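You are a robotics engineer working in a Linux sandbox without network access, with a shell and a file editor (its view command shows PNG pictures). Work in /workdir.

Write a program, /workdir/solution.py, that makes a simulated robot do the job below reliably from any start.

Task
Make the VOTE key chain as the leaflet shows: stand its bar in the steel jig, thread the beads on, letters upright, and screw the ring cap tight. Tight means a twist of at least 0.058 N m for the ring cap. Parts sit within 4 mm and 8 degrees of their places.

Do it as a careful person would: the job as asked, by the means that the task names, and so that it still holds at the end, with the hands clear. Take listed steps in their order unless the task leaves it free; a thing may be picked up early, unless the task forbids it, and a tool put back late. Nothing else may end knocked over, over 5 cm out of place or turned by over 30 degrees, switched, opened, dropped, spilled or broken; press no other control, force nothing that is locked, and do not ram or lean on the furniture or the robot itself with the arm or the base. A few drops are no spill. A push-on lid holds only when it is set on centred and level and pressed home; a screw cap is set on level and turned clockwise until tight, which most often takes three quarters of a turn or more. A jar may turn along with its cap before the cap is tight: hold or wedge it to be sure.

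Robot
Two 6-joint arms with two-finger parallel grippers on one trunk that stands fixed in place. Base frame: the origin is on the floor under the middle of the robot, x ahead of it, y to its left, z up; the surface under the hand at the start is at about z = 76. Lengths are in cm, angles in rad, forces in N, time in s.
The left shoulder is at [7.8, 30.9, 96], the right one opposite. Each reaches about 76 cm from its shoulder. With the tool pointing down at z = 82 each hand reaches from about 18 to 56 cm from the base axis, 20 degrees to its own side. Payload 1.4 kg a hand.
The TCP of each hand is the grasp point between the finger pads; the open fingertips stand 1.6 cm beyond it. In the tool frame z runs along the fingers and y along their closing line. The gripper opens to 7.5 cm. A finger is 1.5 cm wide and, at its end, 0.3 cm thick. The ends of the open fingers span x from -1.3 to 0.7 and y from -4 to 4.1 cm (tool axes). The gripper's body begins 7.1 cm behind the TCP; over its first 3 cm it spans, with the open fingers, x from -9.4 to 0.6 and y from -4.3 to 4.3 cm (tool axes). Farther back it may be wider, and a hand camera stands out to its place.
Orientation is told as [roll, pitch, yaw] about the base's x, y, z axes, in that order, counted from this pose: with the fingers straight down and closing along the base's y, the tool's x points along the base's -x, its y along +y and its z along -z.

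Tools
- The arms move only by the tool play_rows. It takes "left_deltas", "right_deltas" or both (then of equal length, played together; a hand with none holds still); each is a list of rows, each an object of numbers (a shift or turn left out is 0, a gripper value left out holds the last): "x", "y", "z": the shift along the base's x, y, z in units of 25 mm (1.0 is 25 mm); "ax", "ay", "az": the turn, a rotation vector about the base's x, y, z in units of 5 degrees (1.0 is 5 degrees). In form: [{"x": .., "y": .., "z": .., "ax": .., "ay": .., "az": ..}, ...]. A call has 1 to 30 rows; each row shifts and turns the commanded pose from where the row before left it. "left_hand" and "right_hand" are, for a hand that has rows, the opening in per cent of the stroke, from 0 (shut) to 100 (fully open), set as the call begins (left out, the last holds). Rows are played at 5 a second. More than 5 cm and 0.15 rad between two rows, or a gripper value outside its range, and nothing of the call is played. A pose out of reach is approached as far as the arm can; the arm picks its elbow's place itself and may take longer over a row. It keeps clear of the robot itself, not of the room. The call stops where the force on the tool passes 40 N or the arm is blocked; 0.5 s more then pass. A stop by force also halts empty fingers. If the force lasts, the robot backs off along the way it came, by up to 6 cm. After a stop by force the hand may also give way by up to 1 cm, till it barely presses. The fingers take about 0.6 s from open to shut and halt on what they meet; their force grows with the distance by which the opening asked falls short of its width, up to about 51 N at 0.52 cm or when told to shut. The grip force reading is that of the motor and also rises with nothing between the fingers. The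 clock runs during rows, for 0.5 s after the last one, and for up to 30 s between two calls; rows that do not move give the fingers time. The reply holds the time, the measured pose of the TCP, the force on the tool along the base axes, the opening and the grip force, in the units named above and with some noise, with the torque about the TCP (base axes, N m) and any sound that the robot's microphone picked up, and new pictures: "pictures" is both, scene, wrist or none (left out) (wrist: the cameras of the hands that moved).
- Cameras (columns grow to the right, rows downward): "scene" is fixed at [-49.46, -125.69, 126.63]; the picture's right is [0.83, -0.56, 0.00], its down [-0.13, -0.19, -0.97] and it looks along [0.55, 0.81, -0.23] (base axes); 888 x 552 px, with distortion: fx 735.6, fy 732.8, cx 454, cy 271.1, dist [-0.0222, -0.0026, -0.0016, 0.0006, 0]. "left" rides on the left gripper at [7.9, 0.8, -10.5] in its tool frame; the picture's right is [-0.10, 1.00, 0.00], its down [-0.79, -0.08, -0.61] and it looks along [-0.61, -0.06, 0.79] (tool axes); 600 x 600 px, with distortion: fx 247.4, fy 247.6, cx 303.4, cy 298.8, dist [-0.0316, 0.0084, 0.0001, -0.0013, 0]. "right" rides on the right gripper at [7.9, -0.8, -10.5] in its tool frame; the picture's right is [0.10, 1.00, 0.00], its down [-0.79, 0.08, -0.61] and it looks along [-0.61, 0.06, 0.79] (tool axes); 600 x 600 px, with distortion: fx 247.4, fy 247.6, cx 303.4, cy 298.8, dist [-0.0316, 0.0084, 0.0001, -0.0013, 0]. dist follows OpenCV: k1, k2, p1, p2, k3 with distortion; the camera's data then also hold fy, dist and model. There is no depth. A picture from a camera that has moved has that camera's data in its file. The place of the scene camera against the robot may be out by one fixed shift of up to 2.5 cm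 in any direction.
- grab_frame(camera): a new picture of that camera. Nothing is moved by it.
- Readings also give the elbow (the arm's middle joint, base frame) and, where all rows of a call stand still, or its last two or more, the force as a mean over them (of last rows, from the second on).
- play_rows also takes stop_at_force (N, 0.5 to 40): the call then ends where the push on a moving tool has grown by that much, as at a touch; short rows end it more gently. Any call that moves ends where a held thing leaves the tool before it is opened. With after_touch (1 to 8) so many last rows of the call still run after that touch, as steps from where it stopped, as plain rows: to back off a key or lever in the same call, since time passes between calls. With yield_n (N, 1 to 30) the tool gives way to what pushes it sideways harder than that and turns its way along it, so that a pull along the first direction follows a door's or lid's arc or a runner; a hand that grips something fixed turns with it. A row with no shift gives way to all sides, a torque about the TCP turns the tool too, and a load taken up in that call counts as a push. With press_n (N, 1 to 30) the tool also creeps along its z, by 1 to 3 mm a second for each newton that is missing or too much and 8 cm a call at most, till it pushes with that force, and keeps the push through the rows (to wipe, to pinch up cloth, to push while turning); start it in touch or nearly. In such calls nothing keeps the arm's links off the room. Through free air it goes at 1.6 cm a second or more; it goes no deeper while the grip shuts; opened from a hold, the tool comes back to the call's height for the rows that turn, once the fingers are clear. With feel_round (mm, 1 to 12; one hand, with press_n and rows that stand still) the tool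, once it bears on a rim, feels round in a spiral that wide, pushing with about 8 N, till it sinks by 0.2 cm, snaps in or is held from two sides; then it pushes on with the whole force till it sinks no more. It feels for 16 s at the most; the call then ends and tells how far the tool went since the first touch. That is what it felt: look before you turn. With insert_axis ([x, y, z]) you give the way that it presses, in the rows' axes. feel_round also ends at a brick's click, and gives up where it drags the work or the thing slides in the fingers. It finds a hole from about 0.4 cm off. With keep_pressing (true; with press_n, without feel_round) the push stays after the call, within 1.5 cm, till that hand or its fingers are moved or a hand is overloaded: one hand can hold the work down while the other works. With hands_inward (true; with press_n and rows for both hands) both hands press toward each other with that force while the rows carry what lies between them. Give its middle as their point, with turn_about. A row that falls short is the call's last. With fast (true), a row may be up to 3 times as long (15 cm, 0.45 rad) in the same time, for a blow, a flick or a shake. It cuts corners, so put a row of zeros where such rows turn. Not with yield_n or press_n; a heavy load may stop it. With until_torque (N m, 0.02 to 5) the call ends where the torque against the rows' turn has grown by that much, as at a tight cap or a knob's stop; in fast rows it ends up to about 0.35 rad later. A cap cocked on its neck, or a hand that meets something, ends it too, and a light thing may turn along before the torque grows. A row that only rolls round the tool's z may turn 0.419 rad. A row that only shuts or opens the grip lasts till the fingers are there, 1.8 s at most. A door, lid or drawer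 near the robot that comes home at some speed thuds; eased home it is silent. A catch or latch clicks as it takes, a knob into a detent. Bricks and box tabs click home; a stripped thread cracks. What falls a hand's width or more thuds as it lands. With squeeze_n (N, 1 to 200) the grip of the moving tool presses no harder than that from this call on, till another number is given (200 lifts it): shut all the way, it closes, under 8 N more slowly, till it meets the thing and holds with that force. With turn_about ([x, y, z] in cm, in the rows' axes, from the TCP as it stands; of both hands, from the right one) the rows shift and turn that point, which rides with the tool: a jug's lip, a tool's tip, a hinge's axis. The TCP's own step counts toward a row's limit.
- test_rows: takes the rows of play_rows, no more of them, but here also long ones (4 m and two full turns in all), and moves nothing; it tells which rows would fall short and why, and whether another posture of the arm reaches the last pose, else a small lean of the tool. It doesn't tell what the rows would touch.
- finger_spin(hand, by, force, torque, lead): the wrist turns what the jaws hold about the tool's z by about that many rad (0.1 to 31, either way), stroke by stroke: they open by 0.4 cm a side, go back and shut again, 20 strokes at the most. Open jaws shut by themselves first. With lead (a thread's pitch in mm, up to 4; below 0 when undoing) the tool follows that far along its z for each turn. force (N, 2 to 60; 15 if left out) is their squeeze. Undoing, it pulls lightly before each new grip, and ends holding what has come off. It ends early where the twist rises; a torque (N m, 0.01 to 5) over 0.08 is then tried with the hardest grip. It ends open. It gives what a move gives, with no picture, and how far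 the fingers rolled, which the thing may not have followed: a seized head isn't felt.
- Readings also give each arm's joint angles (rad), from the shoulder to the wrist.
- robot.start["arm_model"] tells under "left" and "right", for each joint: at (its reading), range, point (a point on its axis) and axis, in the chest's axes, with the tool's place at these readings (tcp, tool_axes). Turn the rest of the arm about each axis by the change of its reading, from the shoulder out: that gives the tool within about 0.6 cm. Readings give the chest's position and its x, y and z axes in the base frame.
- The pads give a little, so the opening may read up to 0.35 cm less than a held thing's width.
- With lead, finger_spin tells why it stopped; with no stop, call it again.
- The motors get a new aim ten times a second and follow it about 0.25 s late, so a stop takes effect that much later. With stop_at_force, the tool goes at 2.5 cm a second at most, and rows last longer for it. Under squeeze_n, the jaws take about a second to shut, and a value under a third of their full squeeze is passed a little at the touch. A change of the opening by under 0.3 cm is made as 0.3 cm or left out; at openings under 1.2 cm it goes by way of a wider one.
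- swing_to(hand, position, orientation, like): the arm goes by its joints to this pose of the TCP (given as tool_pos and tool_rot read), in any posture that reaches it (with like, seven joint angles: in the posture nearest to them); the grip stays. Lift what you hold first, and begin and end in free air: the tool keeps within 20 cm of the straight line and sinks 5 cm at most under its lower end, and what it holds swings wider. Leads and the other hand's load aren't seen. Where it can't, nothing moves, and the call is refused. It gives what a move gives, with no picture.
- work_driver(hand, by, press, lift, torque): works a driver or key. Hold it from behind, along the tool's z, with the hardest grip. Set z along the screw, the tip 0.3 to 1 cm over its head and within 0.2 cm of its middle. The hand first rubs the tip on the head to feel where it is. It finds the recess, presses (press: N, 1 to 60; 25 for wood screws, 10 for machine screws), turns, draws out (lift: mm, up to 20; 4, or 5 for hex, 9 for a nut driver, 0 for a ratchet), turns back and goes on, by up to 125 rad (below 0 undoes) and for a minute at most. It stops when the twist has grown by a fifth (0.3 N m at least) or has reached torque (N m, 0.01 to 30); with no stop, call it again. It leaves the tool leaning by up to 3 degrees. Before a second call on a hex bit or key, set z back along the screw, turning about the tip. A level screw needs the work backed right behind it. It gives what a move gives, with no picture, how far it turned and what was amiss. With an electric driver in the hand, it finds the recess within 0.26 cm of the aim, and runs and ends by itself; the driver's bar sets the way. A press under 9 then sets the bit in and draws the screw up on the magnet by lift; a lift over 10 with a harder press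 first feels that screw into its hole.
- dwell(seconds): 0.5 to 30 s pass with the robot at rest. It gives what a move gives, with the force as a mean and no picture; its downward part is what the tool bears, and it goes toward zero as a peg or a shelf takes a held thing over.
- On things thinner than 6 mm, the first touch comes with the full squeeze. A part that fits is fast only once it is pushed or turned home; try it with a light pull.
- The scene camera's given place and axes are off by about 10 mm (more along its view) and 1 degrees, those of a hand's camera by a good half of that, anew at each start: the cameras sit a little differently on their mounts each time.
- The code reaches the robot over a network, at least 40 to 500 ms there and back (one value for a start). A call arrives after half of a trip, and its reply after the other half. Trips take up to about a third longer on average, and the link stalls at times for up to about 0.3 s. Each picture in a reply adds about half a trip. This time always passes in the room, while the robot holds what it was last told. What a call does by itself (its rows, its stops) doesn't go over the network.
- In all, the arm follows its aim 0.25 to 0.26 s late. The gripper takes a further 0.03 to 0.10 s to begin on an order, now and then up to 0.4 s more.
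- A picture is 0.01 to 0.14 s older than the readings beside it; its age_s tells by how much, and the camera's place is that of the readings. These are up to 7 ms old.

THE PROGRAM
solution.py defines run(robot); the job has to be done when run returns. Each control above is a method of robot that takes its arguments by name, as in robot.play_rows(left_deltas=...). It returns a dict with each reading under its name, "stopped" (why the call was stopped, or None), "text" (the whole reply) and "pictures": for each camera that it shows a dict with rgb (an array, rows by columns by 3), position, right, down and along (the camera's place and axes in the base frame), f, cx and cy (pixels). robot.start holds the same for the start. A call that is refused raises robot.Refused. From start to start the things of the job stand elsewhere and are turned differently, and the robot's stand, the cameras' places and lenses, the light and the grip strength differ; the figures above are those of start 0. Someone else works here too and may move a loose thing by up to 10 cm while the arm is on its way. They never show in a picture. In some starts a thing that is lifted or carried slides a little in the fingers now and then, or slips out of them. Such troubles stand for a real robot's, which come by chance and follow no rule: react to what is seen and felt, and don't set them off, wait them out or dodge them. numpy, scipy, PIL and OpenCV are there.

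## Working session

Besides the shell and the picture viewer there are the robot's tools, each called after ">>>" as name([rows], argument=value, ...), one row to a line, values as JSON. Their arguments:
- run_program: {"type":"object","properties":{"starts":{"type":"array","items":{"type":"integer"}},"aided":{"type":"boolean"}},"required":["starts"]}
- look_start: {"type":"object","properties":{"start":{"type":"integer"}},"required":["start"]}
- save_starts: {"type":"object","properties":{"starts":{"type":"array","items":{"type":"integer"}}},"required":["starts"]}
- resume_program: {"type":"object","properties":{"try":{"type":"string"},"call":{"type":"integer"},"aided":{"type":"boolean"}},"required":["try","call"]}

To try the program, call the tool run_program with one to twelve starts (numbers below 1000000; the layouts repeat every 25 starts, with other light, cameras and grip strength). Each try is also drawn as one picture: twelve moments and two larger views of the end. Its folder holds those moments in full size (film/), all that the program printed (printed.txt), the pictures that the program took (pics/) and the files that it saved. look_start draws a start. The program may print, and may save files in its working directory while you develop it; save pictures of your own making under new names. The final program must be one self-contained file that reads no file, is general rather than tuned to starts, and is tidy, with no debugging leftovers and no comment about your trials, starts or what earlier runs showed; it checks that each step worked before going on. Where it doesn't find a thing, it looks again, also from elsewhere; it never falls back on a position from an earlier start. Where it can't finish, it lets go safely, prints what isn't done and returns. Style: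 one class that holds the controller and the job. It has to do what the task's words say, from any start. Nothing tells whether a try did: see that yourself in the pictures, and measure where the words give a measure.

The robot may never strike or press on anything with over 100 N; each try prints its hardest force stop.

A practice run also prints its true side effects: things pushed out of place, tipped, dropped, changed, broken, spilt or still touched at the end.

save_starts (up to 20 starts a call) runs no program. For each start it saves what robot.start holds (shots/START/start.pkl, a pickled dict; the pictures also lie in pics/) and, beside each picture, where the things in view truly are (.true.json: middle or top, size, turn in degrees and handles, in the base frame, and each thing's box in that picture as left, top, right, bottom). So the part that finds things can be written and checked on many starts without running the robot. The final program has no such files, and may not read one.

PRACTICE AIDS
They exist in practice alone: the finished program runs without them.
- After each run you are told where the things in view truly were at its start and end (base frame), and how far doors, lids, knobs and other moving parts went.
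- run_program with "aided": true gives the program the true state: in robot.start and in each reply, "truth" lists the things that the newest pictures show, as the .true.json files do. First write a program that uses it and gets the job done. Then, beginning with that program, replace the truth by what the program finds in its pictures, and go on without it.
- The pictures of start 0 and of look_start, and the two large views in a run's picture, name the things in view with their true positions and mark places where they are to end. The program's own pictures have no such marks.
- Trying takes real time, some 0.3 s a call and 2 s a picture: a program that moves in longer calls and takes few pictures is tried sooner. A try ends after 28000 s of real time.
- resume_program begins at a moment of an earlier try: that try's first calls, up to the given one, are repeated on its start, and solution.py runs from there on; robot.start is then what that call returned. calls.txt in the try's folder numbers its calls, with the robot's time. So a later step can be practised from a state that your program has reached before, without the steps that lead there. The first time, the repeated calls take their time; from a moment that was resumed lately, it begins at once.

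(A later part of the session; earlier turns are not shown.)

```bash
cd /workdir; ls; ls dev; wc -l dev/p*.py dev/main.py
```

```text
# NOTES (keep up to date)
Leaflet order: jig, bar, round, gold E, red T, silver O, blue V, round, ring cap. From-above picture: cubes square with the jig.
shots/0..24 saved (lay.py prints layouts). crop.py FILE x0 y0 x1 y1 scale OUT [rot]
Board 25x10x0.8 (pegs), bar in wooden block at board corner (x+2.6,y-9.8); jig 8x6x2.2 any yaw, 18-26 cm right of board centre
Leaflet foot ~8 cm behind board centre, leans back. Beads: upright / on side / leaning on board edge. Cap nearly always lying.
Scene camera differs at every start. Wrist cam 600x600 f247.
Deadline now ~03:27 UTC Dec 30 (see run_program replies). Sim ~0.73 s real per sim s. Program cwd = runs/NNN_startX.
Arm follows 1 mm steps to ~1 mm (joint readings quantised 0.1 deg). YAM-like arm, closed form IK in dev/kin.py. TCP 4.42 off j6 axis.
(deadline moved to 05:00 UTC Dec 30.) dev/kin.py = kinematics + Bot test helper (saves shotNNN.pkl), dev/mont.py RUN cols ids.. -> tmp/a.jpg
Reported wrist-cam poses are ~0.5-1 cm / 2-4 deg off. Truth 'box' is not usable for PnP. Wrist pics: gripper fills lower half (view rotated 180).
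Leaflet leans back; beads/cap can be close to it -> pitch tool forward (fingers' straight side faces camera, tool +x).
crop.py
dev
lay.py
pics
py
runs
shots
solution.py
start0
tmp
__pycache__
ba.py
build.sh
cal.py
ed.py
errfit.py
fake.py
fakeall.sh
fing.py
kin.py
lg.sh
main.py
mklev.py
mont.py
off.py
offplan.py
old
ov.py
p1.py
p2.py
p2b.py
p3.py
p4.py
p5.py
p6.py
p7.py
replay.py
truecam.py
wrap.py
zoom.py
   297 dev/p1.py
   332 dev/p2.py
   179 dev/p2b.py
   181 dev/p3.py
   271 dev/p4.py
   154 dev/p5.py
   167 dev/p6.py
   254 dev/p7.py
  1835 dev/main.py
  3670 total
```

```bash
cd /workdir; cat dev/p1*.py dev/p2.py
```

```text
"""Assembles the VOTE key chain: bar into the jig, six beads on, ring cap screwed tight.

Lengths are in cm and angles in rad. A pose is a 4 x 4 matrix in the base frame.
"""
import collections
import functools
import itertools
from types import SimpleNamespace as Record

import cv2
import numpy as np
from scipy import ndimage, stats
from scipy.sparse import csgraph
from scipy.spatial import distance
from scipy.spatial.transform import Rotation

HANDS = ("right", "left")
OTHER = {"right": "left", "left": "right"}
SIDE = {"right": -1.0, "left": 1.0}
UP = np.array([0.0, 0.0, 1.0])
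DOWN = np.diag([-1.0, 1.0, -1.0])
rad = np.radians
norm = np.linalg.norm

# The arms: link lengths, the wrist's centre in the tool frame and the joints' ranges.
UPPER_ARM, FOREARM, FOREARM_BEND, WRIST_LINK, SHOULDER_OUT = 26.4, 25.225, 0.2402, 7.4, 2.0
WRIST = np.array([-4.42, 0.0, -16.63])
JOINT_LOW = np.array([-1.7, -1.536, 0.42, -1.536, -1.536, -2.059])
JOINT_HIGH = np.array([1.7, 2.059, 3.054, 1.536, 1.536, 2.059])
# Near full stretch the elbow's angle changes fast, so the room that it has left counts for less.
LOW_WEIGHT = np.array([1.0, 1.0, 0.35, 1.0, 1.0, 1.0])
# About how far each joint moves the hand for a radian.
LEVERS = np.array([55.0, 55.0, 45.0, 25.0, 20.0, 12.0])
# How far an arm's errors may go: six joint offsets, and its camera's turn and shift.
ARM_ERROR = np.r_[rad([1.2, 0.7, 0.6, 2.0, 1.5, 2.5]), rad([0.5] * 3), [0.6] * 3]
ARM_NOISE = np.r_[rad([0.1] * 3), [0.06] * 3]
# A finger in the tool frame: z, its back edge's x, its front edge's x and its thickness there.
FINGER = np.array([[1.6, -0.45, 0.55, 0.3], [1.0, -0.85, 0.8, 0.4], [0.0, -1.6, 0.85, 0.55], [-1.3, -2.5, 0.95, 0.85],
                   [-4.8, -5.2, 1.25, 2.5], [-6.2, -9.4, 1.3, 2.5]])
# The gripper's stroke, its squeeze (N) and the twist (N m) that shows the cap to be tight.
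STROKE, SQUEEZE, TWIST = 7.5, 25.0, 0.08
# How high the hand arrives over a part, and how high a part arrives over its mate and is lined up there.
HOVER, APPROACH, STANDOFF = 4.5, 2.0, 0.7
BEADS = ["first round", "E", "T", "O", "V", "last round"]
ORDER = ["bar"] + BEADS + ["cap"]
TABLE = 76.0
BENCH, TILE = ((28.0, -42.0), (68.0, 42.0)), 5.2
# Where the right and the left hand look from at first: x, y, z, and yaw and pitch in degrees.
SCAN = [((36, -30, 97, 0, 20), (34, 30, 97, 0, 20)), ((43, -24, 95, 60, 10), (42, 22, 95, -65, 12)),
        ((41, -32, 94, -20, 3), (41, 4, 95, -20, 25)), ((41, -16, 94, 5, 8), (40, 16, 94, -10, 5)),
        ((41, -2, 95, 20, 22), (41, 30, 94, 25, 3)), ((39, 8, 95, 70, 30), (33, 40, 95, -35, 40)),
        ((34, -20, 95, -25, 40), (38, 20, 96, 35, 35))]


# ---------------------------------------------------------------- geometry

def rot(vector):
    return cv2.Rodrigues(np.asarray(vector, float))[0]


def rotvec(R):
    return Rotation.from_matrix(R).as_rotvec()


def rx(angle):
    return rot([angle, 0.0, 0.0])


def ry(angle):
    return rot([0.0, angle, 0.0])


def rz(angle):
    return rot([0.0, 0.0, angle])


def pose(R=None, p=(0.0, 0.0, 0.0)):
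    T = np.eye(4)
    if R is not None:
        T[:3, :3] = R
    T[:3, 3] = p
    return T


def inv(T):
    return pose(T[:3, :3].T, -T[:3, :3].T @ T[:3, 3])


def apply(T, points):
    return np.asarray(points, float) @ T[:3, :3].T + T[:3, 3]


def unit(v):
    return v / (norm(v, axis=-1, keepdims=True) + 1e-12)


def shifted(T, by):
    return pose(T[:3, :3], T[:3, 3] + by)


def nudged(T, step):
    """T turned about its own origin by step[:3] and shifted by step[3:]."""
    return pose(rot(step[:3]) @ T[:3, :3], T[:3, 3] + step[3:])


def between(A, B):
    """The step that nudges A onto B."""
    return np.r_[rotvec(B[:3, :3] @ A[:3, :3].T), B[:3, 3] - A[:3, 3]]


def aim(yaw, pitch):
    """The tool's axes, leaning by pitch from straight down with its fingers toward yaw."""
    return rz(yaw) @ ry(-pitch) @ DOWN


def wrap(angle, period=2 * np.pi):
    return (angle + period / 2) % period - period / 2


def heading(v):
    return np.arctan2(v[1], v[0])


def angle_between(a, b):
    return np.arccos(np.clip(unit(a) @ unit(b), -1.0, 1.0))


def turn_onto(a, b):
    """The smallest rotation that takes direction a to direction b."""
    return rot(unit(np.cross(a, b)) * angle_between(a, b))


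# ---------------------------------------------------------------- the arms

def shoulder(hand):
    return np.array([6.0, 30.0 * SIDE[hand], 96.0])


def joints_for(T, hand):
    """The joint angles that put the tool at T, or None beyond the arm's length."""
    wrist = apply(T, WRIST) - shoulder(hand)
    swing = heading(wrist)
    M = rz(-swing) @ T[:3, :3] @ DOWN
    slope = np.pi + np.arctan2(M[0, 2], M[2, 2])
    out = np.hypot(wrist[0], wrist[1]) - SHOULDER_OUT - WRIST_LINK * np.sin(slope)
    up = wrist[2] - WRIST_LINK * np.cos(slope)
    cosine = (out ** 2 + up ** 2 - UPPER_ARM ** 2 - FOREARM ** 2) / (2 * UPPER_ARM * FOREARM)
    if abs(cosine) > 1:
        return None
    bend = np.arccos(cosine)
    lift = np.arctan2(out, up) - np.arctan2(FOREARM * np.sin(bend), UPPER_ARM + FOREARM * cosine)
    elbow = bend + FOREARM_BEND
    return np.array([swing, lift, elbow, slope - lift - elbow,
                     np.arcsin(np.clip(-M[1, 2], -1, 1)), -np.arctan2(M[1, 0], M[1, 1])])


def arm_chain(q, hand):
    """The shoulder, elbow, forearm's end and wrist centre, and the tool's pose, at these joint angles."""
    Z = rz(q[0])
    slopes = np.array([np.pi / 2, q[1], q[1] + q[2] - FOREARM_BEND, q[1] + q[2] + q[3]])
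    lengths = np.array([SHOULDER_OUT, UPPER_ARM, FOREARM, WRIST_LINK])
    links = np.c_[lengths * np.sin(slopes), np.zeros(4), lengths * np.cos(slopes)]
    points = shoulder(hand) + np.cumsum(links, axis=0) @ Z.T
    R = Z @ ry(slopes[3] - np.pi) @ rx(q[4]) @ rz(-q[5]) @ DOWN
    return points, pose(R, points[3] - R @ WRIST)


def joint_error(q, hand, error):
    """What the joints truly stand beyond their readings: their offsets, and their sag under the arm's weight."""
    (root, elbow, forearm, wrist), T = arm_chain(q, hand)
    palm, slope = apply(T, [-4.4, 0.0, -11.0]), q[1] + q[2] + q[3]
    out, side = np.array([np.cos(q[0]), np.sin(q[0]), 0.0]), np.array([-np.sin(q[0]), np.cos(q[0]), 0.0])
    shoulder_sag = 0.0033 * (elbow - root) + 0.0015 * (forearm - root) + 0.0022 * (wrist - root) + 0.0026 * (palm - root)
    pitch_sag = 0.028 * (palm - forearm) + 0.024 * (wrist - forearm)
    side_sag = 0.056 * (palm - wrist) @ side * np.cos(slope)
    return error[:6] + rad([0.0, shoulder_sag @ out, 0.0, pitch_sag @ out, side_sag, 0.0])


def reading_pose(reply, hand):
    return pose(Rotation.from_euler("xyz", reply[hand + "_tool_rot"]).as_matrix() @ DOWN, reply[hand + "_tool_pos"])


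# ---------------------------------------------------------------- cameras

def camera_pose(picture):
    u, _, v = np.linalg.svd(np.array([picture["right"], picture["down"], picture["along"]], float).T)
    return pose(u @ v, picture["position"])


def lens_of(picture):
    K = np.array([[picture["f"], 0, picture["cx"]], [0, picture.get("fy", picture["f"]), picture["cy"]], [0, 0, 1.0]])
    return K, np.array(picture.get("dist", np.zeros(5)), float)


def to_pixels(view, local):
    """Pixels of points given in the camera's frame; points behind it land far outside the picture."""
    K, (k1, k2, p1, p2, _) = view.lens
    depth = np.maximum(local[..., 2], 1e-3)
    x, y = np.clip(local[..., 0] / depth, -3, 3), np.clip(local[..., 1] / depth, -3, 3)
    r2 = x * x + y * y
    radial = 1 + r2 * (k1 + k2 * r2)
    u = x * radial + 2 * p1 * x * y + p2 * (r2 + 2 * x * x)
    v = y * radial + 2 * p2 * x * y + p1 * (r2 + 2 * y * y)
    return np.stack([K[0, 0] * u + K[0, 2], K[1, 1] * v + K[1, 2]], axis=-1)


def project(view, points):
    return to_pixels(view, (np.asarray(points, float) - view.T[:3, 3]) @ view.T[:3, :3])


def rays(view, pixels):
    """Unit rays through pixels, in the camera's frame."""
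    flat = cv2.undistortPoints(np.asarray(pixels, float).reshape(-1, 1, 2), *view.lens)[:, 0]
    return unit(np.c_[flat, np.ones(len(flat))])


def sample(image, pixels):
    """The image's values at any array of pixels, read between them; 0 outside."""
    flat = pixels.reshape(-1, 2).astype(np.float32)
    count = len(flat)
    flat = np.pad(flat, ((0, -count % 256), (0, 0))).reshape(-1, 256, 2)
    values = cv2.remap(image, flat, None, cv2.INTER_LINEAR)
    return values.reshape((-1,) + image.shape[2:])[:count].reshape(pixels.shape[:-1] + image.shape[2:])


def find_features(view):
    sift = cv2.SIFT_create(1300, contrastThreshold=0.015, enable_precise_upscale=True)
    grey = cv2.cvtColor(view.rgb, cv2.COLOR_RGB2GRAY)
    points, descriptors = sift.detectAndCompute(grey, cv2.erode(np.uint8(view.clear > 0.5), np.ones((19, 19))))
    if len(points) < 8:
        return None
    return rays(view, [k.pt for k in points]), np.sqrt(descriptors / descriptors.sum(1, keepdims=True))


def match_features(a, b):
    """The rays of the features that two views share, or None where they share too few."""
    if a.features is None or b.features is None or norm(a.T[:3, 3] - b.T[:3, 3]) < 1.5:
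        return None
    alike = a.features[1] @ b.features[1].T
    rows, best, back = np.arange(len(alike)), alike.argmax(1), alike.argmax(0)
    first = alike[rows, best]
    alike[rows, best] = 0
    good = (back[best] == rows) & (1 - first < 0.6 * (1 - alike.max(1)))
    return (a.features[0][good], b.features[0][best[good]]) if good.sum() >= 12 else None


def epipolar(Ta, Tb, rays_a, rays_b):
    """By how many pixels paired rays miss each other, and how nudging either camera changes that."""
    a, b, base = rays_a @ Ta[:3, :3].T, rays_b @ Tb[:3, :3].T, Tb[:3, 3] - Ta[:3, 3]
    normal, ta, bt = np.cross(a, b), np.cross(base, a), np.cross(b, base)
    scale = np.sqrt((ta ** 2).sum(1) + (bt ** 2).sum(1) + 1e-4)[:, None]
    miss = (normal @ base)[:, None] / scale
    by_shift = (normal - miss * (np.cross(a, ta) + np.cross(bt, b)) / scale) / scale
    return 250 * miss[:, 0], 250 * np.hstack([np.cross(a, bt) / scale, -by_shift, np.cross(b, ta) / scale, by_shift])


def robust_normal(miss, slope, spread):
    """Normal equations that discount misses well over spread."""
    weight = 1 / (1 + (miss / spread) ** 2) ** 2 / (2 * spread) ** 2
    return slope.T @ (slope * weight[:, None]), slope.T @ (weight * miss)


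def expected_camera(view, error):
    """Where an arm with these errors holds the camera of a view."""
    tool = arm_chain(view.q + joint_error(view.q, view.hand, error), view.hand)[1]
    return tool @ nudged(view.mount, error[6:])


def adjust(views, pairs, errors, spreads):
    """Bundle adjustment: refines the views' poses and both arms' errors, in place."""
    count, size = len(views), len(ARM_ERROR)
    start = {hand: 6 * count + size * k for k, hand in enumerate(HANDS)}
    slopes = []
    for view in views:
        expected = expected_camera(view, errors[view.hand])
        tried = [between(expected, expected_camera(view, errors[view.hand] + 1e-4 * e)) / 1e-4 for e in np.eye(size)]
        slopes.append(np.hstack([np.eye(6), -np.array(tried).T]))
    for spread in spreads:
        H, g = np.zeros((6 * count + 2 * size,) * 2), np.zeros(6 * count + 2 * size)
        for i, j, rays_i, rays_j in pairs:
            block, pull = robust_normal(*epipolar(views[i].T, views[j].T, rays_i, rays_j), spread)
            at = np.r_[6 * i:6 * i + 6, 6 * j:6 * j + 6]
            H[np.ix_(at, at)] += block
            g[at] += pull
        for i, (view, J) in enumerate(zip(views, slopes)):
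            at = np.r_[6 * i:6 * i + 6, start[view.hand]:start[view.hand] + size]
            H[np.ix_(at, at)] += J.T @ (J / ARM_NOISE[:, None] ** 2)
            g[at] += J.T @ (between(expected_camera(view, errors[view.hand]), view.T) / ARM_NOISE ** 2)
        for hand in HANDS:
            at = np.arange(start[hand], start[hand] + size)
            H[at, at] += ARM_ERROR ** -2
            g[at] += errors[hand] / ARM_ERROR ** 2
        step = -np.linalg.solve(H, g)
        for i, view in enumerate(views):
            view.T = nudged(view.T, step[6 * i:6 * i + 6])
        for hand in HANDS:
            errors[hand] = errors[hand] + step[start[hand]:start[hand] + size]

# ---------------------------------------------------------------- the parts
# A bead's frame lies in its middle with z up its hole, the bar's and the cap's under their feet with the ring in
# the xz plane, and the board's and the jig's in the middle of their tops with x along them.

CUBE, BALL, BALL_HALF, BORE, SINK = 0.85, 0.9, 0.7, 0.26, 0.06
BOARD, JIG, SOCKET, SOCKET_DEPTH = (25.0, 10.0, 0.8), (8.0, 6.0, 2.2), 0.66, 1.4
LEAFLET, LEAFLET_LEAN, BLOCK, BLOCK_AT = (42.0, 30.4), rad(18), (3.3, 3.3, 1.2), (-9.8, -2.6, 0.0)
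PEGS = [(x, y, 0.0) for x in (9.8, 3.4, -3.0) for y in (-2.6, 2.6)] + [(-9.8, 2.6, 0.0)]
FOOT, BAR_LENGTH, SHAFT = (1.2, 1.2, 2.4), 12.8, 0.2
BARREL, BARREL_LENGTH, DOME, RING, RING_HEIGHT, WIRE = 0.64, 1.1, 0.92, 1.35, 2.8, 0.13
# How far the cap sinks over the bar's tip by itself, how much farther when screwed, and how much a turn.
CAP_MOUTH, THREAD, PITCH = 0.55, 0.28, 0.07
# Boxes (middle, size) that cover each kind of part.
SOLIDS = {"cube": [((0, 0, 0), (1.7, 1.7, 1.7))], "jig": [((0, 0, -JIG[2] / 2), JIG)],
          "round": [((0, 0, 0), (1.6, 1.6, 0.8)), ((0, 0, 0), (1.1, 1.1, 1.4))],
          "bar": [((0, 0, FOOT[2] / 2), FOOT), ((0, 0, BAR_LENGTH / 2), (0.5, 0.5, BAR_LENGTH))],
          "cap": [((0, 0, 0.7), (1.3, 1.3, 1.4)), ((0, 0, RING_HEIGHT), (3.0, 0.25, 3.0))]}
# The letters' outlines, anticlockwise, and whether they are lighter (1) or darker (-1) than their beads.
OVAL = np.array([(np.cos(a), np.sin(a)) for a in np.arange(12) * np.pi / 6])
LETTERS = {
    "T": (1, [[(-.15, -.6), (.15, -.6), (.15, .26), (.5, .26), (.5, .6), (-.5, .6), (-.5, .26), (-.15, .26)]]),
    "V": (1, [[(-.15, -.6), (.15, -.6), (.56, .6), (.26, .6), (0, -.23), (-.26, .6), (-.56, .6)]]),
    "E": (-1, [[(-.38, -.55), (.4, -.55), (.4, -.33), (-.13, -.33), (-.13, -.11), (.33, -.11), (.33, .11),
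                (-.13, .11), (-.13, .33), (.4, .33), (.4, .55), (-.38, .55)]]),
    "O": (-1, [OVAL * 0.58, OVAL[::-1] * 0.35])}


def kind_of(name):
    return "cube" if name in LETTERS else name.split()[-1]


def half_height(bead):
    return CUBE if bead in LETTERS else BALL_HALF


def seat_height(name):
    """How high a part's frame lies over the bar's underside once it is put on."""
    if name not in BEADS:
        return {"bar": 0.0, "cap": BAR_LENGTH - CAP_MOUTH}[name]
    return FOOT[2] + sum(2 * half_height(below) for below in BEADS[:BEADS.index(name)]) + half_height(name)


def corners_of(name):
    signs = np.array(list(itertools.product((-0.5, 0.5), (-0.5, 0.5), np.linspace(-0.5, 0.5, 5))))
    return np.vstack([signs * size + centre for centre, size in SOLIDS[kind_of(name)]])


# A model is a function of the eye's place in the part's frame. It gives the edges seen from there, as rows of
# point, direction, weight of "lighter on its left" and weight of "an edge either way".

def edge(a, b, gap, light=0.0, plain=1.0):
    a, b = np.asarray(a, float), np.asarray(b, float)
    count = max(1, round(norm(b - a) / gap))
    along = (np.arange(count)[:, None] + 0.5) / count
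    return np.hstack([a + along * (b - a), np.tile(np.r_[(b - a) / count, light, plain], (count, 1))])


def outline(points, gap, light=0.0, plain=1.0):
    return np.vstack([edge(a, b, gap, light, plain) for a, b in zip(points, np.roll(points, -1, axis=0))])


def circle(centre, axis, radius, count, light=0.0, plain=1.0):
    """A circle, anticlockwise as seen from where axis points."""
    axis = unit(np.asarray(axis, float))
    u = unit(np.cross(axis, [0.31, 0.83, 0.47]))
    v = np.cross(axis, u)
    angles = np.arange(count)[:, None] * 2 * np.pi / count
    spokes, ways = np.cos(angles) * u + np.sin(angles) * v, np.cos(angles) * v - np.sin(angles) * u
    return np.hstack([centre + radius * spokes, ways * radius * 2 * np.pi / count, np.tile([light, plain], (count, 1))])


def box_edges(eye, centre, size, gap, rim=(0.0, 1.0), brim=(0.0, 0.4), rounding=0.0):
    """A box's edges, with one pair of weights for its outline and one for edges between two faces in view."""
    half, centre, rows = np.array(size) / 2, np.array(centre, float), []
    for k, (i, j) in enumerate(((1, 2), (2, 0), (0, 1))):
        for si, sj in itertools.product((-1, 1), repeat=2):
            seen = int(si * (eye[i] - centre[i]) > half[i]) + int(sj * (eye[j] - centre[j]) > half[j])
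            if seen:
                middle, way = centre.copy(), np.eye(3)[k] * (half[k] - 2 * rounding)
                middle[[i, j]] += si * (half[i] - 0.3 * rounding), sj * (half[j] - 0.3 * rounding)
                inside = centre + (seen == 2) * half[2] * UP
                way *= 1 if np.cross(way, inside - middle) @ (eye - middle) > 0 else -1
                weights = rim if seen == 1 else (0.0, brim[1]) if k == 2 else brim
                rows.append(edge(middle - way, middle + way, gap, *weights))
    return rows


def rod_edges(eye, low, high, radius, gap):
    """The two sides of a round rod on the z axis."""
    side = radius * unit(np.cross(UP, eye))
    return [edge(s * side + low * UP, s * side + high * UP, gap) for s in (-1, 1)]


@functools.cache
def cube_faces(letter):
    """Each face's normal and the edges of what is on it."""
    light, loops = LETTERS[letter]
    faces = [(s * UP, circle(s * (CUBE - SINK) * UP, s * UP, BORE, 10, -1.5, 0.0)) for s in (-1, 1)]
    for k in range(4):
        R = rz(k * np.pi / 2)
        strokes = [outline(np.c_[np.full(len(loop), CUBE), loop] @ R.T, 0.2, light, 0.0) for loop in loops]
        faces.append((R[:, 0], np.vstack(strokes)))
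    return faces


def blank_model(eye):
    return np.vstack(box_edges(eye, (0, 0, 0), [2 * CUBE] * 3, 0.28, rounding=0.13))


def cube_model(letter, eye):
    faces = [rows for normal, rows in cube_faces(letter) if normal @ unit(eye - CUBE * normal) > 0.2]
    return np.vstack(faces + [blank_model(eye)])


def lump_model(eye):
    return circle(np.zeros(3), eye, 0.93, 20)


def round_model(eye):
    rim = circle(np.zeros(3), eye, BALL, 32)
    rows = [rim[np.abs(rim[:, 2]) < BALL_HALF]]
    for s in (-1, 1):
        flat = circle(s * BALL_HALF * UP, s * UP, np.sqrt(BALL ** 2 - BALL_HALF ** 2), 16)
        rows.append(flat[(flat[:, :2] @ eye[:2] + flat[:, 2] * eye[2]) * np.sign(s * eye[2]) < 0])
        if s * unit(eye)[2] > 0.25:
            rows.append(circle(s * (BALL_HALF - SINK) * UP, s * UP, BORE, 12, -2.0, 0.0))
    return np.vstack(rows)


def cap_model(eye):
    wire = circle(RING_HEIGHT * UP, (0, 1, 0), RING, 28)
    wire = wire[wire[:, 2] > RING_HEIGHT - RING + 0.1]
    rows = rod_edges(eye, 0.05, BARREL_LENGTH, BARREL, 0.25)
    for s in (-1, 1):
        side = wire.copy()
        side[:, :3] += s * WIRE * unit(np.cross(wire[:, 3:6], eye - wire[:, :3]))
        side[:, 7] = 0.7
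        rows.append(side)
    rim, dome = circle(np.zeros(3), UP, BARREL - 0.02, 16), circle(DOME * UP, eye - DOME * UP, BARREL, 16)
    rows += [rim if eye[2] < 0 else rim[rim[:, :2] @ eye[:2] > 0], dome[dome[:, 2] > DOME + 0.05]]
    if unit(eye)[2] < -0.25:
        rows.append(circle(0.05 * UP, -UP, 0.22, 8, -1.0, 0.0))
    return np.vstack(rows)


def bar_model(hidden, eye, covered=FOOT[2]):
    """The bar with its foot hidden up to that height, and its shaft up to covered."""
    rows = rod_edges(eye, covered + 0.2, BAR_LENGTH - 0.15, SHAFT, 0.4)
    tip = circle((BAR_LENGTH - SHAFT) * UP, eye - BAR_LENGTH * UP, SHAFT, 12, 0.0, 2.0)
    rows.append(tip[tip[:, 2] > BAR_LENGTH - SHAFT])
    if hidden < FOOT[2]:
        size = (FOOT[0], FOOT[1], FOOT[2] - hidden)
        rows += box_edges(eye, (0, 0, (hidden + FOOT[2]) / 2), size, 0.2, (-0.9, 0.1), (0.0, 0.1), 0.04)
    return np.vstack(rows)


def jig_model(eye, empty=True):
    rows = box_edges(eye, (0, 0, -JIG[2] / 2), JIG, 0.5, brim=(0.0, 1.0), rounding=0.12)
    rows = [part for part in rows if part[:, 2].max() > -0.2]
    square = SOCKET * np.array([(1, 1, 0), (-1, 1, 0), (-1, -1, 0), (1, -1, 0)])
    return np.vstack(rows + [outline(square, 0.25, -1.5, 0.5)] * empty)


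def board_model(eye):
    return np.vstack(box_edges(eye, (0, 0, -BOARD[2] / 2), BOARD, 0.6, (-0.5, 0.5), (1.0, 0.0), 0.1))


def block_model(eye):
    return np.vstack(box_edges(eye, BLOCK_AT + BLOCK[2] / 2 * UP, BLOCK, 0.4, brim=(0.0, 1.0), rounding=0.12))


def leaflet_model(eye):
    """The sheet and its dark picture, in a frame on its foot with x toward its back."""
    half, height = LEAFLET[0] / 2, LEAFLET[1]
    sheet = [(0, half, 0.4), (0, -half, 0.4), (0, -half, height), (0, half, height)]
    picture = [(0, -5.45, 1.7), (0, -14.55, 1.7), (0, -14.55, 8.4), (0, -5.45, 8.4)]
    return np.vstack([outline(sheet, 1.5, 0.0, 0.3), outline(picture, 0.6, -1.0, 0.0)])


def model_of(name):
    if name in LETTERS:
        return functools.partial(cube_model, name)
    return {"round": round_model, "cap": cap_model, "jig": jig_model, "bar": functools.partial(bar_model, 0.0)}[kind_of(name)]


# ---------------------------------------------------------------- fitting models to pictures

LOOSE, SLIDING = (0.5, 0.5, 0.5, 0.8, 0.8, 0.8), (0.0, 0.0, 0.3, 0.8, 0.8, 0.0)


def close_up(view, centre, reach, blur):
    """A view's surroundings of centre, squarely seen, as a field of edge directions blurred by blur."""
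    eye = view.T[:3, 3]
    far = norm(centre - eye)
    pixel = far / view.lens[0][0, 0]
    step = max(blur / 1.5, pixel / 1.6)
    z = unit(centre - eye)
    x = unit(np.cross(view.T[:3, 1], z))
    y = np.cross(z, x)
    grid = np.arange(-int(reach / step), int(reach / step) + 1) * step
    pixels = project(view, centre + grid[None, :, None] * x + grid[:, None, None] * y).astype(np.float32)
    source = view.rgb if step < 1.2 * pixel else cv2.GaussianBlur(view.rgb, (0, 0), 0.5 * step / pixel)
    image = cv2.remap(source, pixels, None, cv2.INTER_CUBIC).astype(np.float32)
    clear = cv2.remap(view.clear, pixels, None, cv2.INTER_NEAREST)
    clear = cv2.erode(clear, np.ones((3, 3), np.uint8))
    if clear.mean() < 0.15:
        return None
    soft = max(0.45 * blur, 0.45 * pixel)
    image /= image[clear > 0].mean() + 10
    spread = np.hypot(soft, pixel) / step
    image = cv2.GaussianBlur(image, (0, 0), soft / step) - cv2.GaussianBlur(image, (0, 0), 2.3 * spread)
    gx, gy = (cv2.Sobel(image, cv2.CV_32F, *order, scale=0.31 * spread) for order in ((1, 0), (0, 1)))
    xx, yy, xy = (cv2.transform(a * b, np.full((1, 3), 1 / 3)) for a, b in ((gx, gx), (gy, gy), (gx, gy)))
    strength = np.sqrt(xx + yy) + 1e-6
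    lx, ly = (cv2.transform(g, np.array([[0.3, 0.5, 0.2]])) for g in (gx, gy))
    plain, signed = clear / (strength * (strength + 0.12)), clear / (np.hypot(lx, ly) + 0.2)
    field = cv2.merge([(xx - yy) * plain, 2 * xy * plain, lx * signed, ly * signed])
    if blur > pixel:
        field = cv2.GaussianBlur(field, (0, 0), 0.6 * blur / step)
    return Record(field=field, clear=clear, eye=eye, axes=np.array([x, y, z]), focal=far / step,
                  middle=(len(grid) - 1) / 2, weight=1 / (far + 5))


def agreement(model, patches, T, Rs, ps):
    """How well the model agrees with the close-ups, from about -1 to 1, at each of many poses near T."""
    total, mass = np.zeros(len(ps)), 1e-9
    for patch in patches:
        rows = model(apply(inv(T), patch.eye))
        local = (apply(T, rows[:, :3]) - patch.eye) @ patch.axes.T
        way = rows[:, 3:6] @ (patch.axes @ T[:3, :3]).T
        flat = way[:, :2] - way[:, 2:] * local[:, :2] / local[:, 2:]
        length = norm(flat, axis=1) + 1e-9
        nx, ny = flat[:, 1] / length, -flat[:, 0] / length
        mix = np.c_[rows[:, 7] * (nx * nx - ny * ny), rows[:, 7] * 2 * nx * ny, rows[:, 6] * nx, rows[:, 6] * ny]
        spots = np.float32(rows[:, :3]) @ np.float32(patch.axes @ Rs).transpose(0, 2, 1)
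        spots += np.float32((ps - patch.eye) @ patch.axes.T)[:, None]
        pixels = spots[..., :2] * (np.float32(patch.focal) / spots[..., 2:]) + np.float32(patch.middle)
        values = cv2.remap(patch.field, pixels, None, cv2.INTER_LINEAR)
        total += patch.weight * (values.reshape(len(ps), -1) @ np.float32(mix * length[:, None]).ravel())
        seen = sample(patch.clear, local[:, :2] * patch.focal / local[:, 2:] + patch.middle)
        mass += patch.weight * (length * (np.abs(rows[:, 6]) + rows[:, 7])) @ (0.15 + 0.85 * seen)
    return total / mass


def close_ups(views, centre, reach, blur):
    return [patch for view in views if (patch := close_up(view, centre, reach, blur))]


def fit(model, views, T, sway=LOOSE, axes=np.eye(3), blurs=(0.2, 0.1, 0.05), pivot=None, trust=0.012):
    """The model's pose near T and its agreement there.

    sway tells how far the pose may well be from T: turns about these axes through the pivot, and shifts along them.
    """
    points = model(apply(inv(T), views[0].T[:3, 3]))[:, :3]
    middle = (points.min(0) + points.max(0)) / 2
    pivot = middle if pivot is None else np.asarray(pivot, float)
    size, basis = norm(points - middle, axis=1).max(), np.kron(np.eye(2), axes) * sway
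    random, mean, weights = np.random.default_rng(0), np.zeros(6), np.log(16.5 / np.arange(1, 17))
    weights /= weights.sum()

    def poses(tries):
        steps = np.atleast_2d(tries) @ basis.T
        Rs = Rotation.from_rotvec(steps[:, :3]).as_matrix() @ T[:3, :3]
        return Rs, apply(T, pivot) + steps[:, 3:] - Rs @ pivot

    found, patches = T, []
    for blur in blurs:
        patches = close_ups(views, apply(found, middle), 1.15 * size + 4 * blur + 0.3, blur)
        cover = np.diag(np.minimum(1.0, np.repeat([0.9 * blur / size, 0.8 * blur], 3) / (np.array(sway) + 1e-9)) ** 2)
        for _ in range(9 if blur == blurs[-1] else 6):
            steps = random.standard_normal((32, 6)) @ np.linalg.cholesky(cover + 1e-10 * np.eye(6)).T
            steps = np.vstack([steps, -steps])
            doubt = trust * np.log1p(((mean + steps) ** 2).sum(1) / 3)
            best = steps[np.argsort(doubt - agreement(model, patches, found, *poses(mean + steps)))[:len(weights)]]
            mean, cover = mean + weights @ best, 0.35 * cover + 0.65 * (best.T * weights) @ best
            found = pose(*(part[0] for part in poses(mean)))
    return found, agreement(model, patches, found, *poses(mean))[0]


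def best_of(model, views, centre, turns, shifts, blur, keep, pivot=(0, 0, 0), reach=3.0):
    """The few best poses that have one of these rotations and the pivot at one of these shifts from centre."""
    patches, found = close_ups(views, centre, reach, blur), []
    for R in turns:
        T = pose(R, centre - R @ pivot)
        scores = agreement(model, patches, T, np.broadcast_to(R, (len(shifts), 3, 3)), T[:3, 3] + shifts)
        found.append((scores.max(), shifted(T, shifts[scores.argmax()])))
    return [T for _, T in sorted(found, key=lambda pair: -pair[0])[:keep]]


def grid_of(reach, step, heights=(0.0,)):
    line = np.arange(-reach, reach + 1e-6, step)
    return np.array(list(itertools.product(line, line, heights)))


def views_of(views, centre, count, reach=1.0):
    """The nearest views that show centre unhidden, from sides as different as there are."""
    ring = centre + reach * np.vstack([np.zeros(3), np.eye(3)[:2], -np.eye(3)[:2]])
    options = [view for view in views if sample(view.clear, project(view, ring)).mean() > 0.7]
    chosen = []
    while options and len(chosen) < count:
        def cost(view):
            sight = view.T[:3, 3] - centre
            apart = min([angle_between(sight, other.T[:3, 3] - centre) for other in chosen] + [0.5])
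            return np.log(norm(sight)) - apart + 2 * max(0.0, 0.45 - unit(sight)[2])
        chosen.append(options.pop(int(np.argmin([cost(view) for view in options]))))
    return chosen


def plan_view(views, low, high, height, step, share=0.5):
    """The plane at this height from above (rows along x), white balanced, and the place of each of its pixels."""
    xs, ys = np.arange(low[0], high[0], step), np.arange(low[1], high[1], step)
    places = np.stack(np.broadcast_arrays(xs[:, None], ys[None, :], height), axis=-1)
    layers, merits = [], []
    for view in views:
        pixels = project(view, places).astype(np.float32)
        sight = view.T[:3, 3] - places
        far = norm(sight, axis=-1)
        merit = cv2.remap(view.clear, pixels, None, cv2.INTER_NEAREST) * (sight[..., 2] / far) ** 3 / far ** 2
        layers.append(cv2.remap(view.rgb, pixels, None, cv2.INTER_LINEAR) / white_of(view))
        merits.append(np.float32(merit))
    merits = np.array(merits)
    merits = np.where(merits >= share * merits.max(0), merits, 0) + 1e-12
    return sum(layer * merit[..., None] for layer, merit in zip(layers, merits)) / merits.sum(0)[..., None], places


def white_of(view):
    """The colour that the bench and the leaflet have in a view."""
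    colours = view.rgb[::6, ::6][view.clear[::6, ::6] > 0].astype(np.float32)
    light = colours.min(1)
    return np.median(colours[light >= np.percentile(light, 70)], axis=0)
```

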